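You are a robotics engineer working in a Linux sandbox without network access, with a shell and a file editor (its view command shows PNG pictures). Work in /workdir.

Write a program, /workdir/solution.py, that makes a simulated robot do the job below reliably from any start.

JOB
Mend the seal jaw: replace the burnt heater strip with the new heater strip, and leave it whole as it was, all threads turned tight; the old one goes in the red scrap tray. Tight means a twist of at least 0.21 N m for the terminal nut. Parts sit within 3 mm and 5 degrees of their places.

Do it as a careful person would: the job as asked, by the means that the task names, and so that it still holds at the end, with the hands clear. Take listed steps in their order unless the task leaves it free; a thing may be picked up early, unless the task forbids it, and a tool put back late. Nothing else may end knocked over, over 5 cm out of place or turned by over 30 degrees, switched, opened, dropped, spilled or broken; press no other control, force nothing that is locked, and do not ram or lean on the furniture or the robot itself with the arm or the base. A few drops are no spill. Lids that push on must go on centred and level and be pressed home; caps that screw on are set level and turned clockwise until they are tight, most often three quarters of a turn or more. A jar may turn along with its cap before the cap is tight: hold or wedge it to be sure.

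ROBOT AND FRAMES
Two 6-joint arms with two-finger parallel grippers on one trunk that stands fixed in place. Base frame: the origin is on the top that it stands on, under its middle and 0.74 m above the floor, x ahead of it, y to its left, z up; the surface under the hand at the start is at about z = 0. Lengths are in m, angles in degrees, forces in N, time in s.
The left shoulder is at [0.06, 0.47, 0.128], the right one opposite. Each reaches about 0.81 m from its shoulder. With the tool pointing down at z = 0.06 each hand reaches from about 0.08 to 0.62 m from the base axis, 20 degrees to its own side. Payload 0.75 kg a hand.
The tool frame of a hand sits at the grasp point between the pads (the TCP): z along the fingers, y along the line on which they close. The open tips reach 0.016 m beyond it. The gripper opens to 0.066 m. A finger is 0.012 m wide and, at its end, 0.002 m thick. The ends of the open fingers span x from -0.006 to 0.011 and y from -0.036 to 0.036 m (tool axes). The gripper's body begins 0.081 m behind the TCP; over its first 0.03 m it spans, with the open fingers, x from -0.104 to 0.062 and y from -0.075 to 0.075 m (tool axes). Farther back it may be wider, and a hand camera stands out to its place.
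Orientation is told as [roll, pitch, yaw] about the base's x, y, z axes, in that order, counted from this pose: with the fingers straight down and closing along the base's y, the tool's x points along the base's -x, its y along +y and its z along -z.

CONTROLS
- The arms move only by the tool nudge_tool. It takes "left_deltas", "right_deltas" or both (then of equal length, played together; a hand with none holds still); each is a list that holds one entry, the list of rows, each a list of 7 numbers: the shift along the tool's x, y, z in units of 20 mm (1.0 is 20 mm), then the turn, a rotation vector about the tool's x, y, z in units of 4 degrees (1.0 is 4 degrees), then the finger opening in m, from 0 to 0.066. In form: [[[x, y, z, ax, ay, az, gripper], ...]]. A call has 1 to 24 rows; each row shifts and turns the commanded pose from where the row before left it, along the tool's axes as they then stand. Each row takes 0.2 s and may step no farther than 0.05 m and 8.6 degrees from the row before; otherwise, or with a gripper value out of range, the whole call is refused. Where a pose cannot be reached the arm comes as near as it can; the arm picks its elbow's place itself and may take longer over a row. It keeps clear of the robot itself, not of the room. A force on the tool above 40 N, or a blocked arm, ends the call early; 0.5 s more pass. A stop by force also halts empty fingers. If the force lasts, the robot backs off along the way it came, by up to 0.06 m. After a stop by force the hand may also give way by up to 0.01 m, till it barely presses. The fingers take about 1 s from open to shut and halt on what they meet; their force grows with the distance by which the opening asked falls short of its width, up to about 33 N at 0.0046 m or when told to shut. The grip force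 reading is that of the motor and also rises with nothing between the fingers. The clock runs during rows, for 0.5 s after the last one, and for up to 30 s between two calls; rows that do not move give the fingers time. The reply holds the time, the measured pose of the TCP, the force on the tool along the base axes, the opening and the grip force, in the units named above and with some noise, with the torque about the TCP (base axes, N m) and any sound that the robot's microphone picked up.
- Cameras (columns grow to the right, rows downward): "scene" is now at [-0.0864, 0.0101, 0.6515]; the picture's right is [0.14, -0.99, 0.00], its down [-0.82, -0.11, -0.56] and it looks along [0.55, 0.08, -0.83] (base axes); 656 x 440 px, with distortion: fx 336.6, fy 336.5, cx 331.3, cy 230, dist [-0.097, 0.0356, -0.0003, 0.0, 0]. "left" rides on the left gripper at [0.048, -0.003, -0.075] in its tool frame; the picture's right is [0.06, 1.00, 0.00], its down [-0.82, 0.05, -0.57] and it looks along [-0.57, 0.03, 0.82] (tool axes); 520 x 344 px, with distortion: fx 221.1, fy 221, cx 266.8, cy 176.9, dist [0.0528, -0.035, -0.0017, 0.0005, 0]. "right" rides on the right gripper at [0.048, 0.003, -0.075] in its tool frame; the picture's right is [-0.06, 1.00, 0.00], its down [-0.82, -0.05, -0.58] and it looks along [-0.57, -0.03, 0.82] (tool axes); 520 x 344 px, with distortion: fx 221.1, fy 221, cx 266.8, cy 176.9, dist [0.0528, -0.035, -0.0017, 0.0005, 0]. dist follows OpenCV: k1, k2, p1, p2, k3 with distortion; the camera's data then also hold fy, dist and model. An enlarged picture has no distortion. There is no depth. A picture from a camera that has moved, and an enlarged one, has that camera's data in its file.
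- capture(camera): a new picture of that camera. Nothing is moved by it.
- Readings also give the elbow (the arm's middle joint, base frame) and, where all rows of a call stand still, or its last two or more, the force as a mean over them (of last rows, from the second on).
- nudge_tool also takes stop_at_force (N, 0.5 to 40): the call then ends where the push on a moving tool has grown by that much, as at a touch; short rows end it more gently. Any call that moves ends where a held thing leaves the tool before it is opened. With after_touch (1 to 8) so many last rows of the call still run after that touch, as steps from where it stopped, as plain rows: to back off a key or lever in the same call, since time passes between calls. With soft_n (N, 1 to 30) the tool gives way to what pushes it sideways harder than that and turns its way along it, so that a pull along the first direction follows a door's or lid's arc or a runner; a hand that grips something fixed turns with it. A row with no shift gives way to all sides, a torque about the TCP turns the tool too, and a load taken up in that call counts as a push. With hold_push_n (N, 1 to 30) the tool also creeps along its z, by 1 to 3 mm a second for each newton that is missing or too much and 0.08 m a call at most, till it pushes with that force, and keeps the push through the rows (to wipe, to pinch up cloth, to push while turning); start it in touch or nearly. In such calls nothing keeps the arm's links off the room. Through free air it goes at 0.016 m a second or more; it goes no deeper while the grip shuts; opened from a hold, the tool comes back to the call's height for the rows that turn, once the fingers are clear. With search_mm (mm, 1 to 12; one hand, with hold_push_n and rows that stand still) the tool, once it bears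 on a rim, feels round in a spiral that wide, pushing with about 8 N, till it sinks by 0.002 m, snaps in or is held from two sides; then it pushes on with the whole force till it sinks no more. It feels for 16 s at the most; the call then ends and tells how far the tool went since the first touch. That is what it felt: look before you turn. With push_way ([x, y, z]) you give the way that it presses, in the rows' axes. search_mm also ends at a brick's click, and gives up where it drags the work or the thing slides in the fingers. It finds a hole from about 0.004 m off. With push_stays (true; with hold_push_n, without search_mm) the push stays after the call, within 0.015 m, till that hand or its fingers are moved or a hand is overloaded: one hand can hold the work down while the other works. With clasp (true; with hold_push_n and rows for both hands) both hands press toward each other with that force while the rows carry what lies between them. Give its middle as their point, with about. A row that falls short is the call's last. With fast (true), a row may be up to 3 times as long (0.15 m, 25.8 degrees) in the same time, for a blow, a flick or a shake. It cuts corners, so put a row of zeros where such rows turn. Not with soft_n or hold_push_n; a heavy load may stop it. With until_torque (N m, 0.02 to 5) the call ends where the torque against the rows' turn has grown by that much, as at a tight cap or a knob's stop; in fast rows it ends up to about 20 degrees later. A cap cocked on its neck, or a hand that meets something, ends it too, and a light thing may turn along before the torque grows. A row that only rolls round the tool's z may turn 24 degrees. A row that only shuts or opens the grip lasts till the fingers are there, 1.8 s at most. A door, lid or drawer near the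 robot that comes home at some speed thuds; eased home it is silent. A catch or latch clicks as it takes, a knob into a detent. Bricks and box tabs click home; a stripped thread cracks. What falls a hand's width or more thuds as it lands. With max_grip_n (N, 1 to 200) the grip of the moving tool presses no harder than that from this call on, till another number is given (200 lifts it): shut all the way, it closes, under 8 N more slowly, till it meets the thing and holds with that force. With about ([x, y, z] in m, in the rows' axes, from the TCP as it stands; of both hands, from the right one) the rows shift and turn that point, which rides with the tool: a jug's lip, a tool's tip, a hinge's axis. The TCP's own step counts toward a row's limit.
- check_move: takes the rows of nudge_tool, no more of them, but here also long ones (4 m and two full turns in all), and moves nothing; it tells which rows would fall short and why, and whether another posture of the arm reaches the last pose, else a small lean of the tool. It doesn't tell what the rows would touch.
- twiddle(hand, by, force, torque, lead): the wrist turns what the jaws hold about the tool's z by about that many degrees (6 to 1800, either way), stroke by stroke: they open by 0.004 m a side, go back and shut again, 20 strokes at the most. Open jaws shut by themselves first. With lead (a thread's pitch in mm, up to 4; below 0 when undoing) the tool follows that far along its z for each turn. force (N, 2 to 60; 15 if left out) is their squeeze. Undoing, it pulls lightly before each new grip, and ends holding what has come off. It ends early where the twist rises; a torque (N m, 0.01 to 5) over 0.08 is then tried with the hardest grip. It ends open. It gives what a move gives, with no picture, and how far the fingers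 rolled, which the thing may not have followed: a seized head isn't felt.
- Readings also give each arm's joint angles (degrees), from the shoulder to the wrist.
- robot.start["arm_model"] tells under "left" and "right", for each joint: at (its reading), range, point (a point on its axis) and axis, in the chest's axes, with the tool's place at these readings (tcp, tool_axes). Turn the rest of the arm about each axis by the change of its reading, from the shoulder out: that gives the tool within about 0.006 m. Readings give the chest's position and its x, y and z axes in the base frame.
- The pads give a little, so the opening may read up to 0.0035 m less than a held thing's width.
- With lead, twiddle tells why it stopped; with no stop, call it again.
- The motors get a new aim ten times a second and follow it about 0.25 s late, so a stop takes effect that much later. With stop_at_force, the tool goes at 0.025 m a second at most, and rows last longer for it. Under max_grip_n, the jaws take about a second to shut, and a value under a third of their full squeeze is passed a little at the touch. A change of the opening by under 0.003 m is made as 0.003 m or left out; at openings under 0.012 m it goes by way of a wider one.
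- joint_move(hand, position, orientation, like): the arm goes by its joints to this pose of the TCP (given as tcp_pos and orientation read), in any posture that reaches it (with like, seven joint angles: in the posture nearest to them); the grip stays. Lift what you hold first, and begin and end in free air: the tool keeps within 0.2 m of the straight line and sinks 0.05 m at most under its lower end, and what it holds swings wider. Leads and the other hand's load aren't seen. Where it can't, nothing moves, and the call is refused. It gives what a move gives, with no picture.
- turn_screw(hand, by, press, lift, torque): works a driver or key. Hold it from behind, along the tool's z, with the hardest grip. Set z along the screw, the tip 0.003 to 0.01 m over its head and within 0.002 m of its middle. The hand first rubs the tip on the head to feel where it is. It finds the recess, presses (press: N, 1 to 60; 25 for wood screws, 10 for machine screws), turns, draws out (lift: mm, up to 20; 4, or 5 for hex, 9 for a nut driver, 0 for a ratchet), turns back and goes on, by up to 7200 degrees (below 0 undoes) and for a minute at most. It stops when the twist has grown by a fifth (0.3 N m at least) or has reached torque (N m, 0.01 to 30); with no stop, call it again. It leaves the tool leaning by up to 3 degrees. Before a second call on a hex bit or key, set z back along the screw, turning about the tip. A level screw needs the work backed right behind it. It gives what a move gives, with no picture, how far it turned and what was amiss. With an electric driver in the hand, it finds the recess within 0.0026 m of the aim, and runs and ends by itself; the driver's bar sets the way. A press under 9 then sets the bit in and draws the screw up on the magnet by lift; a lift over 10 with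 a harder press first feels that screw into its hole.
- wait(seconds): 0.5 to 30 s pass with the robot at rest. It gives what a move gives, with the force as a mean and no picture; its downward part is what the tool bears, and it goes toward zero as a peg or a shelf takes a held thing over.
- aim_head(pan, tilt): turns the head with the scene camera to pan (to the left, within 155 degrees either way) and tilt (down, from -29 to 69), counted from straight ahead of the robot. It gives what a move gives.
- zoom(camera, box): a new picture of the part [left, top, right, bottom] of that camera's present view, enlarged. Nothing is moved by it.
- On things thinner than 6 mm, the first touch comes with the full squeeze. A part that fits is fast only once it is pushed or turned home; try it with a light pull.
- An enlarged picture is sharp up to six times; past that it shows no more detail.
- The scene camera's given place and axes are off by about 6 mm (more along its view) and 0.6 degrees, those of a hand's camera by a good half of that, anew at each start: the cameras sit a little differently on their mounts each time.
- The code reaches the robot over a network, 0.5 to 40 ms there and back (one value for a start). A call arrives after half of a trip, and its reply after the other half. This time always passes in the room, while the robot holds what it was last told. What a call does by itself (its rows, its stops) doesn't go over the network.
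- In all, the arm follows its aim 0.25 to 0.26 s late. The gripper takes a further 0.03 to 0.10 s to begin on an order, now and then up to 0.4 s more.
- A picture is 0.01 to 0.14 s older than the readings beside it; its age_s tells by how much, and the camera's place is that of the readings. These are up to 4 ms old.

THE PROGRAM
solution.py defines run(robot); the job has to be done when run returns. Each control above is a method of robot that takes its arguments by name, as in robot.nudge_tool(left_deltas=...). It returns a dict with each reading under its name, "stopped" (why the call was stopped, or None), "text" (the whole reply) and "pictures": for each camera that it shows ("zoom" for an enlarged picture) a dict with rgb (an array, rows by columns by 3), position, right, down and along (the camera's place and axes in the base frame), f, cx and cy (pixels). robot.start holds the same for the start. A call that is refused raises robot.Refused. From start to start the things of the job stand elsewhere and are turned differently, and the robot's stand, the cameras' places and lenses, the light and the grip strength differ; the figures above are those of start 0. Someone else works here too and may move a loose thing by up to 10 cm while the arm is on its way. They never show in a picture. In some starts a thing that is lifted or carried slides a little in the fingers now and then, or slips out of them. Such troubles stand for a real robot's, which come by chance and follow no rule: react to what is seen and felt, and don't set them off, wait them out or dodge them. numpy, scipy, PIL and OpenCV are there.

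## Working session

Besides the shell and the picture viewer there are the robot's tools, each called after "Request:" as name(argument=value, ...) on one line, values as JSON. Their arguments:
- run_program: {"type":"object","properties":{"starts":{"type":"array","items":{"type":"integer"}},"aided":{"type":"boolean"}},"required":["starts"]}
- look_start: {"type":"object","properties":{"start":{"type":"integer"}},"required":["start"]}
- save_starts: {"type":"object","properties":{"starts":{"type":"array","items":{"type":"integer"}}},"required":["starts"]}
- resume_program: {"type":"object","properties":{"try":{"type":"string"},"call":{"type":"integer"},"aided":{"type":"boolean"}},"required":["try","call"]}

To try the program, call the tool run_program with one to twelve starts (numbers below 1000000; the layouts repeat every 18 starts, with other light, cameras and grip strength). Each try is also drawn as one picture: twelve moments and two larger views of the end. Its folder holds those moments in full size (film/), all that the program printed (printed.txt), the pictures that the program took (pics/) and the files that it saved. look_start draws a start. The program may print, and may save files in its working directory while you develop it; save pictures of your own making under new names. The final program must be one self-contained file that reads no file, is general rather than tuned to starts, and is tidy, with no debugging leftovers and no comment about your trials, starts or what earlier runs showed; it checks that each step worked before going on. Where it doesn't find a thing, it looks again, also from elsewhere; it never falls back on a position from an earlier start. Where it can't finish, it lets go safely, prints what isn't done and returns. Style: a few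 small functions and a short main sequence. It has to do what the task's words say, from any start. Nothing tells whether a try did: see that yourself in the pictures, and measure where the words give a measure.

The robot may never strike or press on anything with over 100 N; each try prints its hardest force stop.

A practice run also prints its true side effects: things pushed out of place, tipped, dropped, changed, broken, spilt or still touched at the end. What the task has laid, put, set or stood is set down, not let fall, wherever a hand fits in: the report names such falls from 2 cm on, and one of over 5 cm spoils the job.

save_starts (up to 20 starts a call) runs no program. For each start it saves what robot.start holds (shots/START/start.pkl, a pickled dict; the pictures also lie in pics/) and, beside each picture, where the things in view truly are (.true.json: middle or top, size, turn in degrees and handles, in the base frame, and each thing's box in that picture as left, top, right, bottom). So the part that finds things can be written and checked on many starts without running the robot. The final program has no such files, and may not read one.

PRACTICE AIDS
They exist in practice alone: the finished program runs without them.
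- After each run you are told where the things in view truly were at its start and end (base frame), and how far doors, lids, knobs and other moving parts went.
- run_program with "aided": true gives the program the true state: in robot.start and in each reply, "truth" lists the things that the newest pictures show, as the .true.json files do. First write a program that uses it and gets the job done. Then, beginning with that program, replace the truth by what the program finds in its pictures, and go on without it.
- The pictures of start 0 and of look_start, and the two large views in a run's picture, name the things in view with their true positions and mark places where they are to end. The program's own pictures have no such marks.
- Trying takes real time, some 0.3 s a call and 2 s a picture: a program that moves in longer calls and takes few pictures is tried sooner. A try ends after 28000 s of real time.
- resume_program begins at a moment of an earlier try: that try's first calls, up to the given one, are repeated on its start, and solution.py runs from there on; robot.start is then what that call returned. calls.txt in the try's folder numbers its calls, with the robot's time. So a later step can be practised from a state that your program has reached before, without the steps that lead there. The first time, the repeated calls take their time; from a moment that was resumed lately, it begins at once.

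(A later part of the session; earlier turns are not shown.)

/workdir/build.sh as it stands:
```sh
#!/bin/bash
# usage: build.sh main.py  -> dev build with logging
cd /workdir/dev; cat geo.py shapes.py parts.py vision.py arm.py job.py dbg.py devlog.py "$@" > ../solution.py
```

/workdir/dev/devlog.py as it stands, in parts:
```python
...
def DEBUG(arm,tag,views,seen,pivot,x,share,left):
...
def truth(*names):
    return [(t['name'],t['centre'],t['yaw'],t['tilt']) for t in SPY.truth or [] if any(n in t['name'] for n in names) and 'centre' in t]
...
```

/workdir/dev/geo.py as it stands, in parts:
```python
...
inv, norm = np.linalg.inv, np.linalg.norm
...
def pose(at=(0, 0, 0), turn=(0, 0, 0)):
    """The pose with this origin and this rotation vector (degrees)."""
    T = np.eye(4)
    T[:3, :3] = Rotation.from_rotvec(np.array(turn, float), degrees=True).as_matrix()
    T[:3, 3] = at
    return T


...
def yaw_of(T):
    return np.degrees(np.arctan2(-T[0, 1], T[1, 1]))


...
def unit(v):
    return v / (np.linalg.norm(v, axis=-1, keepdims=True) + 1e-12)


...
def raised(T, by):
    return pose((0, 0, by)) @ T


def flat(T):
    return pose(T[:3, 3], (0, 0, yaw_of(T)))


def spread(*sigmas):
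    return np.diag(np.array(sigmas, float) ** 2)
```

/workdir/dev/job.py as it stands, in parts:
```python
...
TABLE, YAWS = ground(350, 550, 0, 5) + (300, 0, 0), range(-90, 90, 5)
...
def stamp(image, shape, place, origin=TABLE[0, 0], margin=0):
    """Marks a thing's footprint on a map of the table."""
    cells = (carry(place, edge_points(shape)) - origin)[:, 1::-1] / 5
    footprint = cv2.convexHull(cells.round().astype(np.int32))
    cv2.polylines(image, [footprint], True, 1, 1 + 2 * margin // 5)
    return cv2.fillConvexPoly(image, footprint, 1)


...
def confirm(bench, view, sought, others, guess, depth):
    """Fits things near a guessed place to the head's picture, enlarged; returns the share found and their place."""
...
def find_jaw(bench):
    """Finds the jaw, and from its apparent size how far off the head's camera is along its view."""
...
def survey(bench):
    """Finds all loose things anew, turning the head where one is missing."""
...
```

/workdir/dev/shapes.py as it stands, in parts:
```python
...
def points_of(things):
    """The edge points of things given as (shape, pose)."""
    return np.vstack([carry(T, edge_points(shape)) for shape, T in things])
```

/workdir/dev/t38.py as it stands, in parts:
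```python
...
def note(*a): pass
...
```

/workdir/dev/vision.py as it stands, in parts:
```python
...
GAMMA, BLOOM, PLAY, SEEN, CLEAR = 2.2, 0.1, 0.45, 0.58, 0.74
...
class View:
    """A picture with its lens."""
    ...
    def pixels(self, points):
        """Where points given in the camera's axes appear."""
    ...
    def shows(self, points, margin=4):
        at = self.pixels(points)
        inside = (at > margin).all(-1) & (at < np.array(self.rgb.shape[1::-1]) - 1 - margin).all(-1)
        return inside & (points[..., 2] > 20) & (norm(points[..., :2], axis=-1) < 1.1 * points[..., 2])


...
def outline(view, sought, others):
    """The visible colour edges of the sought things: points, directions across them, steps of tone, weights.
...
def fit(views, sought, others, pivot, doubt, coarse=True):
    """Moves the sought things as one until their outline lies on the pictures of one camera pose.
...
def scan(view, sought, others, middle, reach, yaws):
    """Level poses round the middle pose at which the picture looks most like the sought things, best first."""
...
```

```bash
cd /workdir; sed -n 1,400p dev/job.py
```

```text
# ---------------------------------------------------------------- the things on the bench

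STUD, TIP, CARRY = 100, 74, 88
PITCH, TURNS, STROKE, TIGHT = 1.0, 6, 165, 0.36
TABLE, YAWS = ground(350, 550, 0, 5) + (300, 0, 0), range(-90, 90, 5)


class Thing:
    """A thing with its believed place, None while that is unknown; a part also has a seat and a way to be held."""

    def __init__(self, name, shape, width=0, hold=0, seat=(0, 0, 0), seated=True):
        self.name, self.shape, self.width, self.hold, self.seat = name, shape, width, hold, pose(seat)
        self.round, self.seated, self.place = seat[1] != 0, seated, None
        self.rim, self.opening = 10 if shape is COVER else TIP - seat[2], min(width + 16, 66)
        self.undone, self.fast, self.taken = 0, False, False
        half, _, height = edge_points(shape).max(0)
        self.on_side = pose((-height / 2, 0, half), (0, 90, 0))

    @property
    def tipped(self):
        return self.place is not None and self.place[2, 2] < 0.5

    def turn(self, by):
        self.undone, self.place = self.undone + by, raised(self.place, by * PITCH / 360)


class Bench:
    def __init__(self, robot):
        self.robot, self.arms = robot, [Arm(robot, side) for side in ("left", "right")]
        self.jaw, self.tray = Thing("jaw", BASE), Thing("scrap tray", TRAY, seated=False)
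        self.burnt = Thing("burnt strip", BURNT, 14, 16, (0, 0, 36))
        self.new = Thing("new strip", STRIP, 14, 16, (0, 0, 36), seated=False)
        self.stack = [Thing("cover", COVER, 19.4, 28, (0, 0, 36)), Thing("frame", FRAME, 44, 17, (0, 0, 46))]
        for name, shape, width, z in (("bush", BUSH, 17.6, 54), ("nut", NUT, 29.7, 66)):
            self.stack += [Thing(f"{end} {name}", shape, width, 18, (0, y, z)) for end, y in (("right", -STUD), ("left", STUD))]
        self.things = [self.jaw, self.tray, self.burnt, self.new] + self.stack
        self.clutter, self.head = np.zeros(TABLE.shape[:2], np.uint8), pose()

    def shapes(self, *but):
        for arm in self.arms:
            if arm.load and not arm.load.seated:
                arm.load.place = arm.tool @ arm.held
        return [(t.shape, t.place) for t in self.things if t.place is not None and t not in but]

    def seat(self, part):
        return raised(self.jaw.place @ part.seat, part.undone * PITCH / 360)

    def on_jaw(self, place):
        return place is None or (abs((inv(self.jaw.place) @ place)[:3, 3]) < (32, 130, TIP + 3)).all()


# ---------------------------------------------------------------- choosing grips and places

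def hand_pose(at, yaw):
    return pose(at, (0, 0, yaw)) @ DOWN


def grips(arm, part):
    """Hand poses in the part's frame that close across its middle, the most upright first."""
    leans = [(0, a) for a in range(8 if part.round else 1)] + [(-a * arm.sign, 0) for a in (4, 8, 12, 16, 20, -6, -12)]
    return [pose((0, 0, part.hold - 16 + norm(lean) / 12), (*lean, 0)) @ hand_pose((0, 0, 16), -90 * arm.sign)
            for lean in leans]


def facing(arm, part, place):
    """The same place of a symmetric part, counted so that the hand's camera is on the arm's own side."""
    yaw = yaw_of(place)
    wanted = 0 if part.round else (yaw - 30 * arm.sign + 90) % 180 - 90 + 30 * arm.sign
    return place @ pose(turn=(0, 0, wanted - yaw))


def wrists(arm, part, grip, place):
    """Where the wrist is while the part lies at that place, and while it is carried over it."""
    low = carry(facing(arm, part, place) @ grip, WRIST)
    return np.array([low, low + (0, 0, CARRY - place[2, 3])])


def choose_grip(bench, part, *places):
    """The arm and the most upright grip that serve all these places, with a margin if possible; or None."""
    ways = []
    for arm in bench.arms:
        for k, grip in enumerate(grips(arm, part)):
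            room = min(arm.room(wrists(arm, part, grip, T)).min() for T in places)
            ways += [(k - min(room, 8) / 3 - (room + arm.sign * part.seat[1, 3]) / 1000, arm, grip)] * int(room > 0)
    return min(ways, key=lambda way: way[0])[1:] if ways else None


def way_to(bench, part, place):
    way = choose_grip(bench, part, place)
    if not way:
        raise Trouble(f"the {part.name} or its goal is out of reach")
    return way


def clearance(bench, part, arm, grip):
    """How far other things stay from the hand and its open fingers at a part on the table."""
    x, y, z = carry(inv(facing(arm, part, part.place) @ grip), points_of(bench.shapes(part))).T
    up = 16 - z
    tips = np.max([abs(x - 4) - 5 - 0.3 * up, abs(y) - part.opening / 2 - 1.5 - 0.43 * up, -up], axis=0)
    body = np.max([abs(x + 12) - 92, abs(y) - 75, 95 - up], axis=0)
    return np.inf if bench.on_jaw(part.place) else min(tips.min(), body.min())


def odd_grip(bench, part):
    """An arm and a grip, turned or off the middle if need be, for a part that lies far off or close to others."""
    ways = []
    for arm, step in product(bench.arms, range(-4, 5)):
        for k, grip in enumerate(grips(arm, part)):
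            grip = (pose(turn=(0, 0, 15 * step)) if part.round else pose((0, 15 * step, 0))) @ grip
            room = min(arm.room(wrists(arm, part, grip, part.place)).min(), 8)
            if room > 0:
                ways.append((k + 2 * abs(step) - room / 3 - 4 * min(clearance(bench, part, arm, grip), 4), arm, grip))
    return min(ways, key=lambda way: way[0])[1:] if ways else None


def stamp(image, shape, place, origin=TABLE[0, 0], margin=0):
    """Marks a thing's footprint on a map of the table."""
    cells = (carry(place, edge_points(shape)) - origin)[:, 1::-1] / 5
    footprint = cv2.convexHull(cells.round().astype(np.int32))
    cv2.polylines(image, [footprint], True, 1, 1 + 2 * margin // 5)
    return cv2.fillConvexPoly(image, footprint, 1)


def free_spot(bench, part, *ways):
    """A free place on the table, near the part's seat, that these arms reach well; long parts get first choice."""
    taken, spots = bench.clutter | (abs(TABLE - (345, 0, 0)) > (300, 545, 1)).any(-1), []
    before = (FRAME, COVER) if part.round else (FRAME,) if part.shape is COVER else ()
    for thing in bench.things:
        if thing is bench.jaw or thing is not part and not bench.on_jaw(thing.place):
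            stamp(taken, thing.shape, thing.place, margin=0 if thing.width else 10)
        elif thing.shape in before and not thing.taken:
            stamp(taken, thing.shape, free_spot(bench, thing, way_to(bench, thing, thing.place)))
    apart = 5 * cv2.distanceTransform(1 - taken, cv2.DIST_L2, 5)
    wish = carry(bench.jaw.place, (0, 2 * part.seat[1, 3], 0))
    for yaw in (0,) if part.round else (0, -30, 30, -60, 60, 90):
        turn = pose(turn=(0, 0, yaw))
        free = cv2.erode(apart, stamp(np.zeros((53, 53), np.uint8), part.shape, turn, (-130, -130, 0)))
        room = np.min([arm.room(TABLE[:, :, None] + wrists(arm, part, grip, turn)).min(-1) for arm, grip in ways], axis=0)
        cost = norm(TABLE - wish, axis=-1) + abs(yaw) - 5 * np.minimum(room, 100) - 30 * np.minimum(free, 30)
        cost[(free < 12) | (room < 8)] = np.inf
        spots.append((cost.min(), pose(TABLE.reshape(-1, 3)[cost.argmin()]) @ turn))
    cost, spot = min(spots, key=lambda pair: pair[0])
    if np.isinf(cost):
        raise Trouble(f"there is no room to lay down the {part.name}")
    return spot


# ---------------------------------------------------------------- getting about

def safe_height(arm):
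    """The height of the grasp point at which the fingers and what they hold pass over the jaw."""
    if not arm.load:
        return CARRY + 28
    return CARRY + arm.tool[2, 3] - carry(arm.tool @ arm.held, edge_points(arm.load.shape))[:, 2].min()


def travel(arm, goal):
    """Up to a safe height, over, and down to the goal; the hand goes sideways near the robot, not far ahead."""
    top = max(safe_height(arm), min(arm.tool[2, 3], goal[2, 3]))
    first, last = (raised(T, max(top - T[2, 3], 0)) for T in (arm.tool, goal))
    far, ahead = max(first, last, key=lambda T: T[0, 3]), abs(gap(first, last)[0])
    corners = [shifted(far, (-k * ahead, 0, 0)) for k in (0.8, 0.4) if abs(gap(first, last)[:2]).min() > 60]
    corners = [T for T in corners if arm.room(carry(T, WRIST)) > 10]
    arm.move(*[first][:int(top > arm.tool[2, 3] + 3)], *corners[:1], *[last][:int(top > goal[2, 3] + 3)], goal)


def withdraw(arm):
    aside = hand_pose((250, 360 * arm.sign, 250), 0)
    if norm(gap(arm.tool, aside)) > 40:
        travel(arm, aside)


def hover(bench, arm, goal, opening):
    """Brings one open hand to the goal, with the other one out of its way."""
    withdraw(bench.arms[arm is bench.arms[0]])
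    arm.grip = opening
    travel(arm, goal)


# ---------------------------------------------------------------- looking with the head

def overview(bench, pan):
    """A picture of the head's camera, with both arms out of the way and all but the free table blanked out."""
    for arm in bench.arms:
        withdraw(arm)
    bench.robot.aim_head(pan=pan, tilt=58)
    view = View(bench.robot.capture(camera="scene")["pictures"]["scene"])
    view.told = view.told @ bench.head
    points, free = carry(inv(view.told), TABLE[bench.clutter == 0]), np.zeros(view.rgb.shape[:2], np.uint8)
    free[tuple(view.pixels(points[view.shows(points)]).astype(int).T[::-1])] = 1
    view.tones[cv2.dilate(free, np.ones((7, 7))) == 0] = np.nan
    return view


def confirm(bench, view, sought, others, guess, depth):
    """Fits things near a guessed place to the head's picture, enlarged; returns the share found and their place."""
    sought = [(shape, guess @ T) for shape, T in sought]
    points = points_of(sought)
    if view.shows(points).mean() < 0.7 or len(outline(view, sought, others)[0]) < 0.5 * len(outline(view, sought, [])[0]):
        return 0, None
    at = view.pixels(points)
    margin = 22 + 0.25 * np.ptp(at, axis=0).max()
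    frame = np.clip([at.min(0) - margin, at.max(0) + margin], 0, view.rgb.shape[1::-1]).astype(int).ravel().tolist()
    close = View(bench.robot.zoom(camera="scene", box=frame)["pictures"]["zoom"])
    ray = np.r_[unit(inv(guess)[:3, 3]), 0, 0, 0]
    x, share, left = fit([close], sought, others, guess, spread(5, 5, 0.3, 0.5, 0.5, 2.5) + depth ** 2 * np.outer(ray, ray))
    DEBUG(None, "scene", [close], [sought, others], guess, x, share, left)
    return share, flat(view.told @ guess @ pose(x[:3], x[3:]))


def hunt(bench, view, sought, others, yaws, depth, hints=()):
    """How clearly, and where on the table, the head's picture shows the sought things."""
    best = SEEN, None
    for guess in [*hints, *scan(view, sought, others, inv(view.told) @ pose((280, 0, 0)), 480, yaws)[:6]]:
        if best[0] < CLEAR:
            best = max(best, confirm(bench, view, sought, others, guess, depth), key=lambda pair: pair[0])
    return best


def find_jaw(bench):
    """Finds the jaw, and from its apparent size how far off the head's camera is along its view."""
    parts = [t for t in bench.things if t.seated]
    for pan in (0, 30, -30):
        view = overview(bench, pan)
        place = hunt(bench, view, [(t.shape, t.seat) for t in parts], [], YAWS, 15)[1]
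        if place is not None:
            back = -place[2, 3] / view.told[2, 2]
            bench.head, bench.jaw.place = pose((0, 0, back)), shifted(place, back * view.told[:3, 2])
            note("jaw", back, bench.jaw.place[:3, 3], yaw_of(place))
            for part in parts:
                part.place = bench.seat(part)
            return
    raise Trouble("the jaw is not to be seen")


def spot(bench, view, thing):
    """Looks for a loose thing where it was, then all over the table, also on its side; tells whether it was found."""
    eye, sought = inv(view.told), [(BUSH_FROM_AFAR if thing.shape is BUSH else thing.shape, pose())]
    others = [(shape, eye @ T) for shape, T in bench.shapes(thing)]
    if thing.place is not None and confirm(bench, view, sought, others, eye @ thing.place, 3)[0] > SEEN:
        return True
    hints = [eye @ bench.tray.place @ pose((x, 0, 4)) for x in (0, -15, 15, -30, 30) if thing is bench.burnt]
    share, place = hunt(bench, view, sought, others, (0,) if thing.round else YAWS, 3, hints)
    note("spot", thing.name, share, None if place is None else (place[:3, 3], yaw_of(place)))
    if place is not None:
        thing.place = raised(place, -place[2, 3])
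    if share < CLEAR and thing is not bench.tray:
        share, other = hunt(bench, view, [(thing.shape, thing.on_side)], others, YAWS, 3)
        note("spot side", thing.name, share, None if other is None else (other[:3, 3], yaw_of(other)))
        if share > CLEAR:
            thing.place = place = raised(other, -other[2, 3]) @ thing.on_side
    return place is not None


def survey(bench):
    """Finds all loose things anew, turning the head where one is missing."""
    if bench.jaw.place is None:
        find_jaw(bench)
    missing = [t for t in bench.things if not t.seated]
    for pan in (0, 30, -30):
        view = overview(bench, pan)
        missing = [thing for thing in missing if not spot(bench, view, thing)]
        if pan == 0:
            ahead = view
        if not missing:
            break
    for thing in missing:
        if thing.place is None and not thing.taken:
            raise Trouble(f"the {thing.name} is not to be seen")
    if not bench.clutter.any():
        map_clutter(bench, ahead)


def map_clutter(bench, view):
    """Marks, with a margin, where the picture shows something else than the bare table or the known things."""
    eye = inv(view.told)
    points = carry(eye, TABLE)
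    image = top_view(view, points, [(shape, eye @ T) for shape, T in bench.shapes()])
    image = np.nan_to_num(image - np.nanmedian(image, axis=(0, 1)))
    odd = (image[..., 0] < -0.8) | (norm(image[..., 1:], axis=-1) > 0.09)
    odd |= ~view.shows(points.reshape(-1, 3)).reshape(odd.shape)
    odd = cv2.erode(cv2.dilate(odd.astype(np.uint8), np.ones((3, 3))), np.ones((7, 7)))
    bench.clutter = cv2.dilate(odd, cv2.getStructuringElement(cv2.MORPH_ELLIPSE, (13, 13)))


# ---------------------------------------------------------------- looking with a hand

def marks(thing, place):
    """The points of a thing that tell most about its place."""
    return carry(place, [(0, y, 8) for y in ((0,) if thing.round else (-90, 0, 90))])


def see_jaw(bench, arm, part, views=None):
    """Corrects the arm's errors by a look at the jaw round the part's seat; an empty hand remembers them."""
    seat, fixed = bench.seat(part), [t for t in bench.things if t.seated]
    views = views or arm.pictures(*marks(part, seat))
    seen = arm.sight(views, [(t.shape, t.place) for t in fixed], bench.shapes(*fixed), seat[:3, 3]) is not None
    if seen and not arm.load:
        arm.lessons[part.seat[1, 3]] = arm.error, arm.doubt
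    return seen


def see_loose(bench, arm, thing, slack):
    """Looks at a thing that lies within slack (mm) of its believed place, and corrects that place."""
    loose = spread(slack, slack, 0.3, 1.5, 1.5, slack if thing.tipped else 0.01 if thing.round else slack / 3)
    views = arm.pictures(*marks(thing, thing.place))
    least = SEEN if thing is bench.tray else CLEAR
    motion = arm.sight(views, [(thing.shape, thing.place)], bench.shapes(thing), thing.place[:3, 3], loose, least)
    if motion is not None:
        thing.place = shifted(thing.place, gap(thing.place, motion @ thing.place) * (1, 1, 0, 0, 0, 1))
    return motion is not None


def see_held(bench, arm):
    """Corrects the held part's pose in the hand by a look at it."""
    part = arm.load
    views, others = arm.pictures(*marks(part, arm.tool @ arm.held)), bench.shapes(part)
    snug = spread(0.2, 1, 1, *((0.5, 0.2, 0.01) if part.round else (1, 0.2, 0.4)))
    near, far = (arm.match(views, [(part.shape, part.place)], others, part.place, doubt)
                 for doubt in (snug, snug + spread(0, 4, 3, 5, 0, 0)))
    x, share, _ = far if far[1] > near[1] + 0.04 else near
    if share > SEEN:
        arm.held = arm.held @ pose(x[:3], x[3:])
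    return share > SEEN


def see_on_jaw(bench, arm, part):
    """Looks at the jaw and, if the part on it is not known to be seated, measures where it lies."""
    if part.seated:
        return see_jaw(bench, arm, part)
    views = arm.pictures(*marks(part, part.place))
    see_jaw(bench, arm, part, views)
    doubt = spread(1, 1.5, 0.3, 0.1, 0.1, 0.01 if part.round else 0.5)
    x, share, _ = arm.match(views, [(part.shape, part.place)], bench.shapes(part), part.place, doubt)
    part.place = part.place @ pose(x[:3], x[3:])
    return share > SEEN and norm(x) < 4


def search_jaw(bench, part):
    """Looks with a hand whether a lost part lies on the jaw: on its seat, or with one end or both hung up."""
    arm, grip = way_to(bench, part, bench.seat(part))
    seat = facing(arm, part, bench.seat(part))
    hover(bench, arm, raised(seat @ grip, TIP + 30 - seat[2, 3]), 66)
    part.place = raised(seat, part.rim / 2)
    views = arm.pictures(*marks(part, part.place))
    see_jaw(bench, arm, part, views)
    part.place, tilt, share = None, np.degrees(part.rim / (2 * STUD)), SEEN
    for up, end in [(0, 0), (1, 0)] + [(0.5, -1), (0.5, 1)] * (not part.round):
        rest = seat @ pose((0, 0, up * part.rim), (end * tilt, 0, 0))
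        x, found, _ = arm.match(views, [(part.shape, rest)], bench.shapes(part), rest, spread(4, 3, 3, 2, 2, 2))
        if found > share:
            share, part.place = found + (0.03 if up else 0.1), rest @ pose(x[:3], x[3:])
    if part.place is None:
        raise Trouble(f"the {part.name} is lost")
    note("found on jaw", gap(seat, part.place))
    if norm(gap(seat, part.place)[:4]) < 2.5 and part.shape is not COVER:
        part.seated, part.place = True, seat


# ---------------------------------------------------------------- the nuts

def holds(arm):
    """Pulls lightly; tells whether the nut in the fingers is on its thread."""
    before = arm.tool
    if arm.move(raised(before, 11), free=False)[2] < 6:
        note("pull free", gap(before, arm.tool))
        return False
    note("pull", gap(before, arm.tool))
    arm.move(before, free=False)
    note("back", gap(before, arm.tool))
    return True


def stroke(arm, nut, way, **options):
    """Grips the nut afresh and turns it one stroke (way 1 undoes); tells whether the stroke ran to its end."""
    back = rolled(raised(arm.sent, way * PITCH * STROKE / 360), -way * STROKE)
    if not arm.send([nut.width + 12] + back + [0], max_grip_n=200 if way > 0 else 18):
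        raise Trouble(f"the hand cannot turn round the {nut.name}")
    start = arm.tool
    whole = arm.send(back[-3::-1], **options)
    nut.turn(gap(start, arm.tool)[5])
    arm.held[2, 3] = (inv(arm.tool) @ nut.place)[2, 3]
    note("stroke", round(nut.undone), round(arm.opening, 1), gap(nut.place, arm.tool)[:3], arm.reply[arm.side + "_wrist_torque"][2])
    return whole


def unscrew(arm, nut):
    """Turns the nut off its stud and keeps hold of it."""
    if arm.sign > 0:
        arm.send(rolled(arm.sent, STROKE))
    for _ in range(360 * (TURNS + 3) // STROKE):
        if not stroke(arm, nut, 1):
            break
        if nut.undone > 360 * (TURNS - 0.4) and not holds(arm):
            nut.undone, nut.seated = 360 * TURNS, False
            arm.move(raised(arm.tool, 10), free=False)
            if arm.sign > 0:
                arm.send(rolled(arm.sent, -STROKE))
            return
    raise Trouble(f"the {nut.name} does not come off")
```

```bash
cd /workdir; sed -n 400,771p dev/job.py
```

```text
    raise Trouble(f"the {nut.name} does not come off")


def twist(arm):
    """Turns the hand a little clockwise and returns the torque against that."""
    arm.send([arm.sent @ pose(turn=(0, 0, 4))] * 3)
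    return arm.reply[arm.side + "_wrist_torque"][2]


def tighten(arm, nut, goal):
    """Turns the nut in small steps with the hardest grip; returns the greatest torque beyond the wrist's friction."""
    arm.send([nut.width + 12])
    arm.settle(goal)
    friction, most = max(twist(arm), 0.03), 0
    arm.send([0], max_grip_n=200)
    for _ in range(20):
        most = max(most, twist(arm) - friction)
        note("twist", friction, arm.reply[arm.side + "_wrist_torque"][2], arm.q[5], arm.opening)
        if most > TIGHT:
            break
    return most


def screw_on(arm, nut, goal):
    """Starts the held nut on its thread, runs it down and tightens it."""
    for _ in range(3):
        arm.settle(raised(goal, 7), 0.6)
        feel_down(arm, goal)
        arm.send(rolled(arm.sent, -STROKE))
        if holds(arm):
            break
        arm.send(rolled(arm.sent, STROKE))
    else:
        raise Trouble(f"the {nut.name} does not take its thread")
    nut.seated, nut.place = True, goal @ arm.held
    nut.turn(-STROKE)
    for _ in range(360 * (TURNS + 2) // STROKE):
        if not stroke(arm, nut, -1, until_torque=0.15):
            goal = nut.place @ inv(arm.held)
            torque = tighten(arm, nut, goal)
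            if torque > 0.8 * TIGHT:
                nut.fast = nut.undone < 300
                print(f"{nut.name}: {torque:.2f} N m")
                return
            arm.send([nut.width + 12])
            arm.settle(goal @ pose(turn=(0, 0, STROKE)))
    raise Trouble(f"the {nut.name} does not get tight")


# ---------------------------------------------------------------- taking and setting down

def approach(bench, arm, part, grip):
    """Brings the open fingers round the part, looking at it on the way down."""
    part.place = facing(arm, part, part.place)
    hover(bench, arm, raised(part.place @ grip, 45), part.opening)
    for height, slack in ((16, 7), (0, 1)):
        if not (see_on_jaw(bench, arm, part) if bench.on_jaw(part.place) else see_loose(bench, arm, part, slack)):
            arm.doubt = arm.doubt + DOUBT * (0.5 if part.seated else 0.1)
            part.place = part.place if part.seated else None
            raise Trouble(f"the {part.name} is not where it was")
        arm.grip = part.opening - np.clip(4 - 2 * clearance(bench, part, arm, grip), 0, 10)
        arm.move(raised(part.place @ grip, height))
    arm.settle(part.place @ grip)
    for depth in (4, 5, 6) if part.hold == 16 else ():
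        miss = arm.move(raised(part.place @ grip, -depth), free=False)
        arm.send([arm.aim(arm.q)] * 2)
        note("touch", -miss[2] - depth, gap(part.place @ grip, arm.tool))
        if gap(part.place @ grip, arm.tool)[2] < 2.2:
            break


def ends(arm):
    """The heights of the held part's two ends."""
    return carry(arm.tool @ arm.held, [(0, -STUD, 0), (0, STUD, 0)])[:, 2]


def draw_off(bench, arm):
    """Raises a long part along the studs in short steps, keeping it level and easing toward an end that drags."""
    held, hole = arm.held, pose((0, STUD * np.sign(-np.diff(ends(arm))[0]), 5))
    start, ease, pull = flat(arm.tool @ held @ hole) @ inv(hole), 0, 2
    for _ in range(14):
        pivot = turn_of(inv(held) @ arm.held)[0]
        goal = start @ pose((0, ease, min(ends(arm).max(), CARRY) + 6 - start[2, 3]), (-pivot, 0, 0))
        short = arm.move(goal @ inv(held), step=4, free=False, push=-pull)[2]
        see_held(bench, arm)
        note("   draw", ends(arm), round(pivot, 1), ease, gap(goal @ inv(held), arm.tool), pull)
        if ends(arm).min() > TIP + 1:
            return
        ease = np.clip(ease - 1.2 * np.clip(np.fix(np.diff(ends(arm))[0] / 4.5), -1, 1), -3, 3)
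        pull = np.clip(pull + 0.25 * short, 1, 6)


def lift(bench, arm):
    """Lifts the gripped part to a safe height; lets go of it if it is stuck."""
    part = arm.load
    if not part.round and part.shape is not COVER and bench.on_jaw(arm.tool @ arm.held):
        draw_off(bench, arm)
    miss = arm.move(raised(arm.tool, max(min(safe_height(arm) - arm.tool[2, 3], 90), 1)), step=12, free=False)
    note("lift", miss, arm.opening)
    if miss[2] > 12 or ends(arm).min() < TIP - 4 * part.round:
        release(arm, None)
        raise Trouble(f"the {part.name} is stuck")


def take(bench, arm, part, grip):
    """Grips the part, frees it from the jaw if it is there, and lifts it."""
    approach(bench, arm, part, grip)
    arm.load, part.fast, part.taken = part, False, True
    arm.held = pose((inv(arm.tool) @ part.place @ grip)[:3, 3] * (1, 0, 1)) @ inv(grip)
    if part.seated and part.shape is NUT:
        unscrew(arm, part)
    else:
        part.seated = False
        t0 = arm.tool
        arm.send([0], max_grip_n=200)
        note("shut", part.name, arm.opening, arm.held[:3, 3], gap(t0, arm.tool)[:3])
    lift(bench, arm)


def rake(bench, part):
    """Draws a part that lies too near the robot away from it with the fingertips."""
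    arm = bench.arms[int(part.place[1, 3] < 0)]
    place = facing(arm, part, flat(raised(part.place, -part.place[2, 3])))
    edge, lack = edge_points(part.shape)[:, 0].min(), 12 - arm.room(place[:3, 3] + (0, 0, 216))
    for lean in range(8, 41, 4):
        behind, ahead = (pose((edge + x, 0, 0), (0, a, 0)) @ hand_pose((0, 0, 16), 0) for x, a in ((-22, lean), (lack, 8)))
        if arm.room(carry(place @ behind, WRIST)) > 10 and min(clearance(bench, part, arm, T) for T in (behind, ahead)) > 5:
            hover(bench, arm, raised(place @ behind, 30), 12 if part.round else 66)
            arm.move(place @ behind, place @ ahead, raised(place @ ahead, 40), step=8, free=False)
            note("raked", lean, lack, truth(part.name.split()[-1]))
            return


def topple(bench, part):
    """Pushes a part that lies on its side over onto its underside with the shut fingertips."""
    middle, top = part.place @ inv(part.on_side), 2 * part.on_side[2, 3]
    arm = max(bench.arms, key=lambda arm: arm.room(middle[:3, 3] + (0, 0, 230)))
    yaw = (yaw_of(middle) - 30 * arm.sign + 90) % 180 - 90 - 60 * arm.sign
    hover(bench, arm, hand_pose(middle[:3, 3] + (0, 0, top + 45), yaw), 66)
    views, others, ways = arm.pictures(*marks(part, part.place)), bench.shapes(part), []
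    for T in (middle @ pose(turn=(0, 0, a)) @ part.on_side for a in (0, 180)):
        share = arm.match(views, [(part.shape, T)], others, T, spread(3, 7, 7, 5, 1.5, 1.5))[1]
        ways.append((share + 0.003 * min(norm(points_of(others) - carry(T, (0, 0, -top / 2)), axis=1).min(), 15), T))
    part.place = max(ways, key=lambda way: way[0])[1]
    if see_loose(bench, arm, part, 7):
        middle, arm.grip = part.place @ inv(part.on_side), 0
        behind, ahead = (hand_pose(carry(middle, (x, 0, 0.72 * top + 16)), yaw) for x in (6 - part.on_side[0, 3], -top / 2))
        arm.move(raised(behind, 15))
        arm.move(behind, ahead, raised(ahead, 40), step=5, free=False)
        note("toppled", truth(part.name.split()[-1]))
    part.place = None


def bring_near(bench, part, target):
    """The arm and grip that take the part to the target; where there are none, it is first laid elsewhere."""
    if part.tipped:
        topple(bench, part)
        raise Trouble(f"the {part.name} lay on its side")
    way = choose_grip(bench, part, part.place, target)
    if way and clearance(bench, part, *way) > 2:
        return way
    first, way = odd_grip(bench, part), way_to(bench, part, target)
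    if not first:
        rake(bench, part)
        raise Trouble(f"the {part.name} lay out of reach")
    note("hand over", part.name, first[0].side, first[1][:3, 3], turn_of(first[1] @ DOWN), clearance(bench, part, *first))
    place = free_spot(bench, part, first, way)
    take(bench, first[0], part, first[1])
    lay_down(bench, first[0], place)
    return way


def fetch(bench, part, target):
    """Takes the part with an arm that can bring it to the target; returns that arm."""
    if part.place is None:
        search_jaw(bench, part)
    arm, grip = bring_near(bench, part, target)
    note("fetch", part.name, arm.side, turn_of(grip @ DOWN))
    take(bench, arm, part, grip)
    return arm


def release(arm, place):
    """Opens the fingers and rises clear of the part."""
    part, arm.load = arm.load, None
    part.place = place
    arm.send([part.opening])
    arm.move(raised(arm.tool, 36))


def lay_down(bench, arm, place=None):
    """Sets the held part down at a place, or else on a free spot."""
    part = arm.load
    place = facing(arm, part, free_spot(bench, part, (arm, inv(arm.held))) if place is None else place)
    travel(arm, raised(place @ inv(arm.held), 25))
    see_held(bench, arm)
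    miss = arm.move(raised(place @ inv(arm.held), -3), step=8, free=False)
    note("down", part.name, place[:3, 3], yaw_of(place), miss, arm.opening)
    if miss[2] < -8:
        stamp(bench.clutter, part.shape, place)
        raise Trouble(f"something lies where the {part.name} was to go")
    release(arm, place)
    if not see_loose(bench, arm, part, 2):
        raise Trouble(f"the {part.name} is not seen where it was laid")


def feel_down(arm, goal):
    """Lowers the held part to a hand pose; where it rests on a rim, pushes, then lets the robot feel for the hole."""
    if arm.move(raised(goal, -1.5), step=3, free=False)[2] < -3:
        note("   straight", gap(goal, arm.tool))
        arm.move(goal, free=False, push=3)
    note("   feel", gap(goal, arm.tool))
    if arm.tool[2, 3] - goal[2, 3] > 1.5 and arm.load.shape is not COVER:
        if arm.send([arm.sent], hold_push_n=6, search_mm=5):
            arm.regain()
        note("   search", gap(goal, arm.tool))
    return arm.tool[2, 3] - goal[2, 3] < 1.5


def line_up(bench, arm):
    """Brings the held part over its seat and looks at both; returns the seat as the hand faces it."""
    part = arm.load
    seat = facing(arm, part, bench.seat(part))
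    arm.error, arm.doubt = arm.lessons.get(part.seat[1, 3], (arm.error, arm.doubt))
    travel(arm, raised(seat @ inv(arm.held), CARRY - seat[2, 3]))
    if part.shape is NUT and arm.sign > 0:
        arm.send(rolled(arm.sent, STROKE))
        seat = seat @ pose(turn=(0, 0, STROKE))
    if not see_held(bench, arm):
        raise Trouble(f"the {part.name} is not seen in the fingers")
    if part.shape is COVER:
        arm.move(raised(seat @ inv(arm.held), part.rim + 8))
    if not see_jaw(bench, arm, part) and part.seat[1, 3] not in arm.lessons:
        raise Trouble("the jaw is not seen")
    note("held", arm.held[:3, 3], turn_of(arm.held @ DOWN))
    return seat


def lower(bench, arm, seat):
    """Lowers the held part past the rim and then home; tells whether it went there and stayed level."""
    part, goal = arm.load, seat @ inv(arm.held)
    arm.settle(raised(goal, part.rim + 4), 0.6)
    note("above", gap(raised(goal, part.rim + 4), arm.tool))
    for height in (part.rim - 5, 1):
        if not feel_down(arm, raised(goal, height)):
            return False
        if not part.round and see_held(bench, arm) and np.ptp(ends(arm)) > 6:
            note("   hung", ends(arm))
            return False
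    return True


def fit_on(bench, arm):
    """Puts the held part on its seat and checks it there."""
    part, seat = arm.load, line_up(bench, arm)
    if part.shape is NUT:
        screw_on(arm, part, seat @ inv(arm.held))
        return release(arm, part.place)
    for again in (True, True, False):
        if lower(bench, arm, seat):
            break
        lift(bench, arm)
        if not again:
            bench.stack[0].fast &= part.shape is not FRAME
            raise Trouble(f"the {part.name} does not go down on its seat")
        seat = line_up(bench, arm)
    release(arm, seat)
    part.seated = part.shape is not COVER
    if not see_on_jaw(bench, arm, part):
        part.seated, part.place = False, None
        raise Trouble(f"the {part.name} is not seen on its seat")
    note("seated", gap(seat, part.place))
    part.seated, part.fast = True, (abs(gap(seat, part.place)[:2]) < (0.9, 1.2)).all()


# ---------------------------------------------------------------- the steps of the job

def prepare(bench):
    for arm in bench.arms:
        arm.regain()
        withdraw(arm)
        for lower in (0, 60, 50):
            arm.move(raised(arm.tool, -lower))
            if arm.calibrate():
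                break


def lay_ready(bench, part):
    if part.place is not None:
        bring_near(bench, part, bench.seat(part))


def take_off(bench, part):
    if bench.on_jaw(part.place):
        lay_down(bench, fetch(bench, part, bench.seat(part)))


def scrap(bench, part):
    bed = raised(bench.tray.place, 4)
    if part.place is None or (abs(carry(inv(bed) @ part.place, edge_points(part.shape))).max(0) > (51, 136, 14)).any():
        arm = fetch(bench, part, bed)
        travel(arm, raised(facing(arm, part, bed) @ inv(arm.held), 70))
        if not see_loose(bench, arm, bench.tray, 7):
            raise Trouble("the scrap tray is not where it was")
        lay_down(bench, arm, raised(bench.tray.place, 4))


def look_over(bench):
    survey(bench)
    scrap(bench, bench.burnt)


def put_on(bench, part):
    if part.shape is FRAME and not bench.stack[0].fast and not bench.on_jaw(part.place):
        put_on(bench, bench.stack[0])
    for _ in range(3):
        if not part.fast:
            fit_on(bench, fetch(bench, part, bench.seat(part)))
    if part.shape is NUT and not part.fast:
        raise Trouble(f"the {part.name} binds before it is down")


def put_away(bench, arm):
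    """Lays the held part on a free spot; if that fails, lowers it until it rests and lets go."""
    for _ in range(3):
        with suppress(Trouble):
            lift(bench, arm)
            lay_down(bench, arm)
        if not arm.load:
            return
    for _ in range(20):
        if arm.move(raised(arm.tool, -8), step=4, free=False)[2] < -6:
            break
    release(arm, None)


def clear_hands(bench):
    """Lays down whatever is held, and takes the open hands out of the way."""
    for arm in bench.arms:
        if arm.load and arm.load.seated:
            release(arm, arm.load.place)
        elif arm.load:
            put_away(bench, arm)
        if arm.grip < 1:
            arm.send([min(arm.opening + 16, 66)])
        withdraw(arm)


def persist(bench, step, *part):
    """Does a step; after a mishap it clears the hands, looks round and tries again."""
    for attempt in range(7):
        try:
            if attempt:
                clear_hands(bench)
                survey(bench)
            step(bench, *part)
            checkpoint(bench, step.__name__ + " " + "".join(p.name for p in part))
            return True
        except (Trouble, bench.robot.Refused) as trouble:
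            note("TROUBLE", SPY.calls, trouble)
            print(f"Mishap: {trouble}.")
    return False


def steps(bench):
    """What is to be done, in order: words, step and the part it concerns."""
    return [("check the hands' cameras", prepare), ("find the things", survey),
            ("bring the new strip within reach", lay_ready, bench.new),
            *[(f"take off the {bench.stack[k].name}", take_off, bench.stack[k]) for k in (5, 3, 4, 2, 1, 0)],
            ("put the burnt strip in the scrap tray", scrap, bench.burnt),
            *[(f"put on the {part.name}", put_on, part) for part in [bench.new] + bench.stack],
            ("check that the burnt strip is still in the tray", look_over)]
```

```bash
cd /workdir; cp -r dev/*.py /tmp/ 2>/dev/null; mkdir -p dev/old/v32; cp dev/{head,geo,shapes,parts,vision,arm,job,main}.py dev/old/v32/; cat dev/e27.py dev/st.py dev/inject.py dev/devlog.py dev/dbg.py
```

```text
def run(robot):
    robot=SPY.setup(robot); bench=restore_mid(STATE,CALL,robot); T=bench.T; part=T[PART]
    part.place,part.seated,part.taken=None,False,True
    try:
        clear_hands(bench); survey(bench)
        print(persist(bench,lambda b,p: lay_down(b,fetch(b,p,b.seat(p))),part))
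    finally: show()
STATE,CALL,PART='/workdir/runs/035_start113/state74.pkl',88,'left bush'
_send,_run=Arm.send,run
DROP=dict(rng=None,left=None,count={})
def send(self,aims,**o):
    part=self.load
    if not part or part.seated or self.grip!=0 or o:
        if not part and o.get('max_grip_n') is None: pass
        return _send(self,aims,**o)
    if DROP.get('held') is not DROP.get('take'):
        DROP['held']=DROP['take']; rng=DROP['rng']; n=DROP['count'][part.name]=DROP['count'].get(part.name,0)
        DROP['left']=(rng.uniform(8,65) if rng.random()<0.6 else rng.uniform(65,330)) if rng.random()<CHANCE/(1+n) else 1e9
    last=self.sent
    for k,aim in enumerate(aims):
        if np.isscalar(aim): break
        DROP['left']-=norm(aim[:3,3]-last[:3,3]); last=aim
        if DROP['left']<0:
            DROP['left']=1e9; DROP['count'][part.name]+=1
            _send(self,aims[:k+1]); was=self.tool@self.held
            self.load=None; _send(self,[part.width+5,self.sent,self.sent]); self.load=part
            self.picture(); SPY.capture(camera='scene')
            note('DROP',SPY.calls,part.name,'at',was[:3,3].round(),'now',truth(part.name.split()[0 if 'strip' in part.name else -1]))
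            return _send(self,[0])
    return _send(self,aims,**o)
Arm.send=send
_take=take
def take(*a):
    DROP['take']=object(); return _take(*a)
CHANCE=0.5
def run(robot):
    DROP['rng']=np.random.default_rng(int(abs(robot.start['left_tcp_pos'][0]+robot.start['left_ft_force'][1])*1e5)); _run(robot)
import pickle, time, os
LOG=[]; COST={}; PRINT=False
def DEBUG(arm,tag,views,seen,pivot,x,share,left):
    M=pivot@pose(x[:3],x[3:])@inv(pivot)
    names='+'.join(NAMES.get(id(s),'?') for s,T in seen[0])[:24]
    k=SPY.calls
    note(f'  [{k}] t={SPY.time} {names} share {share:.2f} x',x,'sd',np.sqrt(np.diag(left)))
    LOG.append(dict(tag=tag,call=k,side=arm and arm.side,views=[dict(v.__dict__,rgb=v.rgb.astype(np.uint8),tones=None) for v in views],
        seen=[[(NAMES.get(id(s),'?'),T) for s,T in g] for g in seen],M=M,pivot=pivot,x=x,share=share,left=left,
        q=arm and arm.q,mount=arm and arm.mount,tool=arm and arm.tool,opening=arm and arm.opening))
    sheet([overlay(v,[(s,M@T) for s,T in seen[0]],seen[1],1,f'{k} {names} {share:.2f}') for v in views],f'fit{k:04d}_{len(LOG)%10}.jpg',len(views))
def note(*a):
    with open('notes.txt','a') as f: print(*a,file=f)
def DEBUG_STOP(arm):
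    note('!!',SPY.calls,said(arm.reply))
    if arm.load and 'left the tool' in arm.reply['text']:
        was=arm.tool@arm.held; arm.picture(); SPY.wait(seconds=1); arm.picture(); SPY.capture(camera='scene')
        note('SLIP',arm.load.name,'from',arm.load.place[:3,3],'at',was[:3,3],'now',truth(arm.load.name.split()[-1]))
MOVES=[]
def DEBUG_MOVE(arm,q0,before,q,cmd,free): MOVES.append(dict(call=SPY.calls,side=arm.side,q0=q0,before=before,goal=q,cmd=cmd,got=arm.q,free=free,load=arm.load and arm.load.name))
def dump(**kw):
    pickle.dump(dict(log=LOG,moves=MOVES,**kw),open('log.pkl','wb'))
    print('cost',{k:(v[0],round(v[1]),round(v[2])) for k,v in COST.items()},'real',round(time.time()-SPY.t0))
def truth(*names):
    return [(t['name'],t['centre'],t['yaw'],t['tilt']) for t in SPY.truth or [] if any(n in t['name'] for n in names) and 'centre' in t]
def said(r): return [l for l in r['text'].split('\n') if not l.startswith(('left_','right_','chest','head'))]
NAMES={id(v):k for k,v in globals().items() if k.isupper() and isinstance(v,list) and v and isinstance(v[0],Solid)}
class Spy:
    def setup(self,robot):
        self.robot=robot; self.start=robot.start; self.Refused=robot.Refused; self.calls=0; self.time=robot.start.get('time',0); self.truth=robot.start.get('truth'); self.t0=time.time()
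        return self
    def __getattr__(self,name):
        f=getattr(self.__dict__['robot'],name)
        def g(**kw):
            t=time.time(); r=f(**kw); self.calls+=1
            c=COST.setdefault(name,[0,0,0]); c[0]+=1; c[1]+=time.time()-t; c[2]+=r.get('time',self.time)-self.time
            self.time=r.get('time',self.time); self.truth=r.get('truth') or self.truth
            return r
        return g
SPY=Spy()
def checkpoint(bench,label):
    """Saves the program's state so that a later run can go on from this call."""
    st=dict(calls=SPY.calls,label=label,arms=[{k:v for k,v in a.__dict__.items() if k not in('robot','lens','reply','load')} for a in bench.arms], loads=[a.load and a.load.name for a in bench.arms],
            lens=[a.lens.__dict__ for a in bench.arms],
            things={n:{k:v for k,v in t.__dict__.items() if k in('place','seated','undone','fast','taken')} for n,t in ((t.name,t) for t in bench.things)},clutter=bench.clutter,head=bench.head)
    pickle.dump(st,open(f'state{SPY.calls}.pkl','wb')); note('==',SPY.calls,f't={SPY.time}',label,truth(label.split()[-1])); print('==',SPY.calls,f't={SPY.time}',label) if PRINT else 0
def restore(path):
    st=pickle.load(open(path,'rb')); SPY.calls=st['calls']; arms=[]
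    for d,l in zip(st['arms'],st['lens']):
        a=Arm.__new__(Arm); a.__dict__.update(d); a.robot=SPY; a.reply=SPY.start; a.lens=View.__new__(View); a.lens.__dict__.update(l); arms.append(a)
    bench=Bench.__new__(Bench); A=globals()['Arm']; it=iter(arms); globals()['Arm']=lambda r,s: next(it); bench.__init__(SPY); globals()['Arm']=A
    bench.T=T={t.name:t for t in bench.things}; bench.clutter=st['clutter']; bench.head=st.get('head',pose())
    for n,d in st['things'].items(): T[n].__dict__.update(d)
    for a,n in zip(arms,st.get('loads',[None,None])): a.load=n and T[n]
    return bench
def DEBUG_END(): dump()
def restore_mid(path,call,robot):
    """State from an earlier checkpoint, with the arms as the resumed call left them."""
    bench=restore(path); SPY.calls=call
    for a in bench.arms: a.note(robot.start); a.regain(); a.grip=max(a.opening,0)
    return bench
def show(*keep):
    print("".join(l[:170].rstrip('\n')+'\n' for l in open("notes.txt") if not l.startswith("  [") or any(k in l for k in keep))); dump()
def overlay(view, sought, others, scale=2, extra=None):
    im=cv2.resize(view.rgb.astype(np.uint8),None,fx=scale,fy=scale,interpolation=cv2.INTER_CUBIC)
    points, across, step, weight = outline(view, sought, others)
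    if len(points):
        here=view.pixels(points); g=max(1,PLAY*view.f[0]/np.median(points[:,2])); off,clear=edge_offsets(view,here,across,step,2.5*g)
        for p,o,c in zip(here,off,clear):
            col=(0,255,0) if abs(o)<1.5*g and c>0.3 else (255,0,255)
            q=(p+0.5)*scale-0.5
            cv2.circle(im,(int(round(q[0]*8)),int(round(q[1]*8))),8,col,-1,cv2.LINE_AA,3)
    if extra: cv2.putText(im,extra,(4,18),0,0.6,(255,255,0),2)
    return im
def sheet(ims,out,cols=3):
    h=max(i.shape[0] for i in ims); w=max(i.shape[1] for i in ims)
    W=np.zeros((h*((len(ims)+cols-1)//cols),w*cols,3),np.uint8)
    for k,i in enumerate(ims): W[h*(k//cols):h*(k//cols)+i.shape[0],w*(k%cols):w*(k%cols)+i.shape[1]]=i
    cv2.imwrite(out,W[:,:,::-1])
np.set_printoptions(precision=2,suppress=True,linewidth=200)
def loadpic(path):
    import json
    d=json.load(open(path.replace('.png','.json'))); d['rgb']=cv2.imread(path)[:,:,::-1].copy(); return d
```

```bash
cd /workdir; python3 - <<'E'
p='dev/job.py'; s=open(p).read()
a=s.index('def confirm('); b=s.index('def find_jaw(')
s=s[:a]+'''def confirm(bench, view, sought, others, guess, depth, sides=()):
    """Fits things near a guessed place to the head's picture, enlarged; returns the share found and their place.

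    Where they fit badly, the tipped things in sides are tried as well.
    """
    placed = [(shape, guess @ T) for shape, T in sought]
    points = points_of(placed)
    if view.shows(points).mean() < 0.7 or len(outline(view, placed, others)[0]) < 0.5 * len(outline(view, placed, [])[0]):
        return 0, None
    at = view.pixels(points)
    margin = 22 + 0.25 * np.ptp(at, axis=0).max()
    frame = np.clip([at.min(0) - margin, at.max(0) + margin], 0, view.rgb.shape[1::-1]).astype(int).ravel().tolist()
    close = View(bench.robot.zoom(camera="scene", box=frame)["pictures"]["zoom"])
    ray = np.r_[unit(inv(guess)[:3, 3]), 0, 0, 0]
    doubt = spread(5, 5, 0.3, 0.5, 0.5, 2.5) + depth ** 2 * np.outer(ray, ray)
    x, share, left = fit([close], placed, others, guess, doubt)
    DEBUG(None, "scene", [close], [placed, others], guess, x, share, left)
    best = share, flat(view.told @ guess @ pose(x[:3], x[3:]))
    for shape, side in sides if share < CLEAR else ():
        x, found, _ = fit([close], [(shape, guess @ side)], others, guess, doubt + spread(0, 0, 0, 0, 0, len(sides)))
        note("   side", round(yaw_of(side)), round(found, 2))
        if found > max(best[0], share + 0.05, SEEN + 0.1):
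            best = found, flat(view.told @ guess @ pose(x[:3], x[3:])) @ side
    return best


def hunt(bench, view, sought, others, yaws, depth, hints=(), sides=()):
    """Where on the table the head's picture shows the sought things; None if it does not."""
    best = SEEN, None
    for guess in [*hints, *scan(view, sought, others, inv(view.told) @ pose((280, 0, 0)), 480, yaws)[:6]]:
        if best[0] < CLEAR:
            best = max(best, confirm(bench, view, sought, others, guess, depth, sides), key=lambda pair: pair[0])
    return best[1]


'''+s[b:]
s=s.replace("[], YAWS, 15)[1]","[], YAWS, 15)")
a=s.index('    share, place = hunt(bench, view, sought, others, (0,) if'); b=s.index('def survey(')
s=s[:a]+'''    turns = range(0, 360, 30 if thing.round else 180) if thing.taken else ()
    sides = [(thing.shape, pose(turn=(0, 0, turn)) @ thing.on_side) for turn in turns]
    place = hunt(bench, view, sought, others, (0,) if thing.round else YAWS, 3, hints, sides)
    note("spot", thing.name, None if place is None else (place[:3, 3], yaw_of(place), place[2, 2]))
    if place is not None:
        thing.place = raised(place, -points_of([(thing.shape, place)])[:, 2].min())
    return place is not None


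'''+s[b:]
s=s.replace('''        note("toppled", truth(part.name.split()[-1]))
    part.place = None''','''        note("toppled", truth(part.name.split()[-1]))
    else:
        stamp(bench.clutter, part.shape, part.place, margin=10)
    part.place = None''')
open(p,'w').write(s)
E
./build.sh st.py e27.py
```

```text
(no output)
```

Request:
resume_program(try="035_start113", call=88, aided=true)

```text
start 113: the program ran to its end; ended at 341 s after 107 calls; force stops 0; side effects: none; picture: runs/045_start113/film.png
truly, at the start (base frame, m): new heater strip middle [0.207, -0.283, 0.005], turned -167.0 degrees; seal cover middle [0.25, 0.05, 0.047], turned -90.0 degrees; clamp frame middle [0.25, 0.05, 0.05], turned -90.0 degrees; ceramic bush middle [0.25, 0.15, 0.06], turned -90.0 degrees; ceramic bush middle [0.25, -0.05, 0.06], turned -90.0 degrees; terminal nut middle [0.25, 0.15, 0.073], turned -90.0 degrees; terminal nut middle [0.25, -0.05, 0.073], turned -90.0 degrees; red scrap tray top [0.36, 0.33, 0.004], turned -90.0 degrees; red scrap tray middle [0.36, 0.33, 0.015], turned -90.0 degrees; leaflet middle [0.583, -0.009, 0.133], turned -91.0 degrees
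truly, at the end (base frame, m): new heater strip middle [0.207, -0.283, 0.005], turned -167.0 degrees; seal cover middle [0.25, 0.05, 0.047], turned -90.0 degrees; clamp frame middle [0.25, 0.05, 0.05], turned -90.0 degrees; ceramic bush middle [0.204, 0.194, 0.009], turned -99.0 degrees; ceramic bush middle [0.25, -0.05, 0.06], turned -90.0 degrees; terminal nut middle [0.258, 0.272, 0.008], turned 5.0 degrees; terminal nut middle [0.25, -0.05, 0.073], turned -90.0 degrees; burnt heater strip middle [0.25, 0.05, 0.041], turned -90.0 degrees; red scrap tray middle [0.36, 0.33, 0.015], turned -90.0 degrees; leaflet middle [0.583, -0.009, 0.133], turned -91.0 degrees
ush lay on its side
   side 0 0.89
   side 30 0.91
   side 60 0.62
   side 90 0.63
   side 120 0.5
   side 150 0.89
   side 180 0.89
   side -150 0.66
   side -120 0.62
   side -90 0.62
   side -60 0.12
   side -30 0.89
spot left bush (array([208.47, 204.85,   8.75]), np.float64(-5.38654890016373), np.float64(2.2204460492503136e-16))
toppled [('ceramic bush', [0.204, 0.199, 0.009], -95.0, 90), ('ceramic bush', [0.25, -0.05, 0.06], -90.0, 0)]
TROUBLE 135 the left bush lay on its side
   side 0 0.92
   side 30 0.39
   side 60 0.58
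   side 90 0.61
   side 120 0.51
   side 150 0.92
   side 180 0.92
   side -150 0.41
   side -120 0.58
   side -90 0.63
   side -60 0.51
   side -30 0.92
spot left bush (array([191.43, 205.08,   8.65]), np.float64(-6.36682381833678), np.float64(2.220446049250313e-16))
toppled [('ceramic bush', [0.188, 0.2, 0.009], -95.0, 90), ('ceramic bush', [0.25, -0.05, 0.06], -90.0, 0)]
TROUBLE 150 the left bush lay on its side
   side 0 0.92
   side 30 0.32
   side 60 0.57
   side 90 0.54
   side 120 0.34
   side 150 0.92
   side 180 0.92
   side -150 0.92
   side -120 0.58
   side -90 0.52
   side -60 0.35
   side -30 0.92
spot left bush (array([186.38, 204.45,   8.82]), np.float64(173.42864467302735), np.float64(2.220446049250313e-16))
toppled [('ceramic bush', [0.205, 0.197, 0.009], -97.0, 90), ('ceramic bush', [0.25, -0.05, 0.06], -90.0, 0)]
TROUBLE 165 the left bush lay on its side
   side 0 0.91
   side 30 0.91
   side 60 0.58
   side 90 0.53
   side 120 0.51
   side 150 0.91
   side 180 0.91
   side -150 0.91
   side -120 0.58
   side -90 0.59
   side -60 0.51
   side -30 0.91
spot left bush (array([191.49, 203.3 ,   8.4 ]), np.float64(-8.318604944084077), np.float64(2.220446049250313e-16))
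toppled [('ceramic bush', [0.188, 0.198, 0.009], -97.0, 90), ('ceramic bush', [0.25, -0.05, 0.06], -90.0, 0)]
TROUBLE 180 the left bush lay on its side
   side 0 0.91
   side 30 0.33
   side 60 0.53
   side 90 0.43
   side 120 0.36
   side 150 0.91
   side 180 0.91
   side -150 0.33
   side -120 0.53
   side -90 0.5
   side -60 0.44
   side -30 0.91
spot left bush (array([186.49, 202.53,   8.69]), np.float64(171.03570395812056), np.float64(2.2204460492503128e-16))
toppled [('ceramic bush', [0.204, 0.194, 0.009], -99.0, 90), ('ceramic bush', [0.25, -0.05, 0.06], -90.0, 0)]
TROUBLE 195 the left bush lay on its side

cost {'joint_move': (2, 2, 2), 'nudge_tool': (35, 156, 159), 'aim_head': (7, 8, 8), 'capture': (21, 26, 0), 'zoom': (42, 67, 0)} real 300
```

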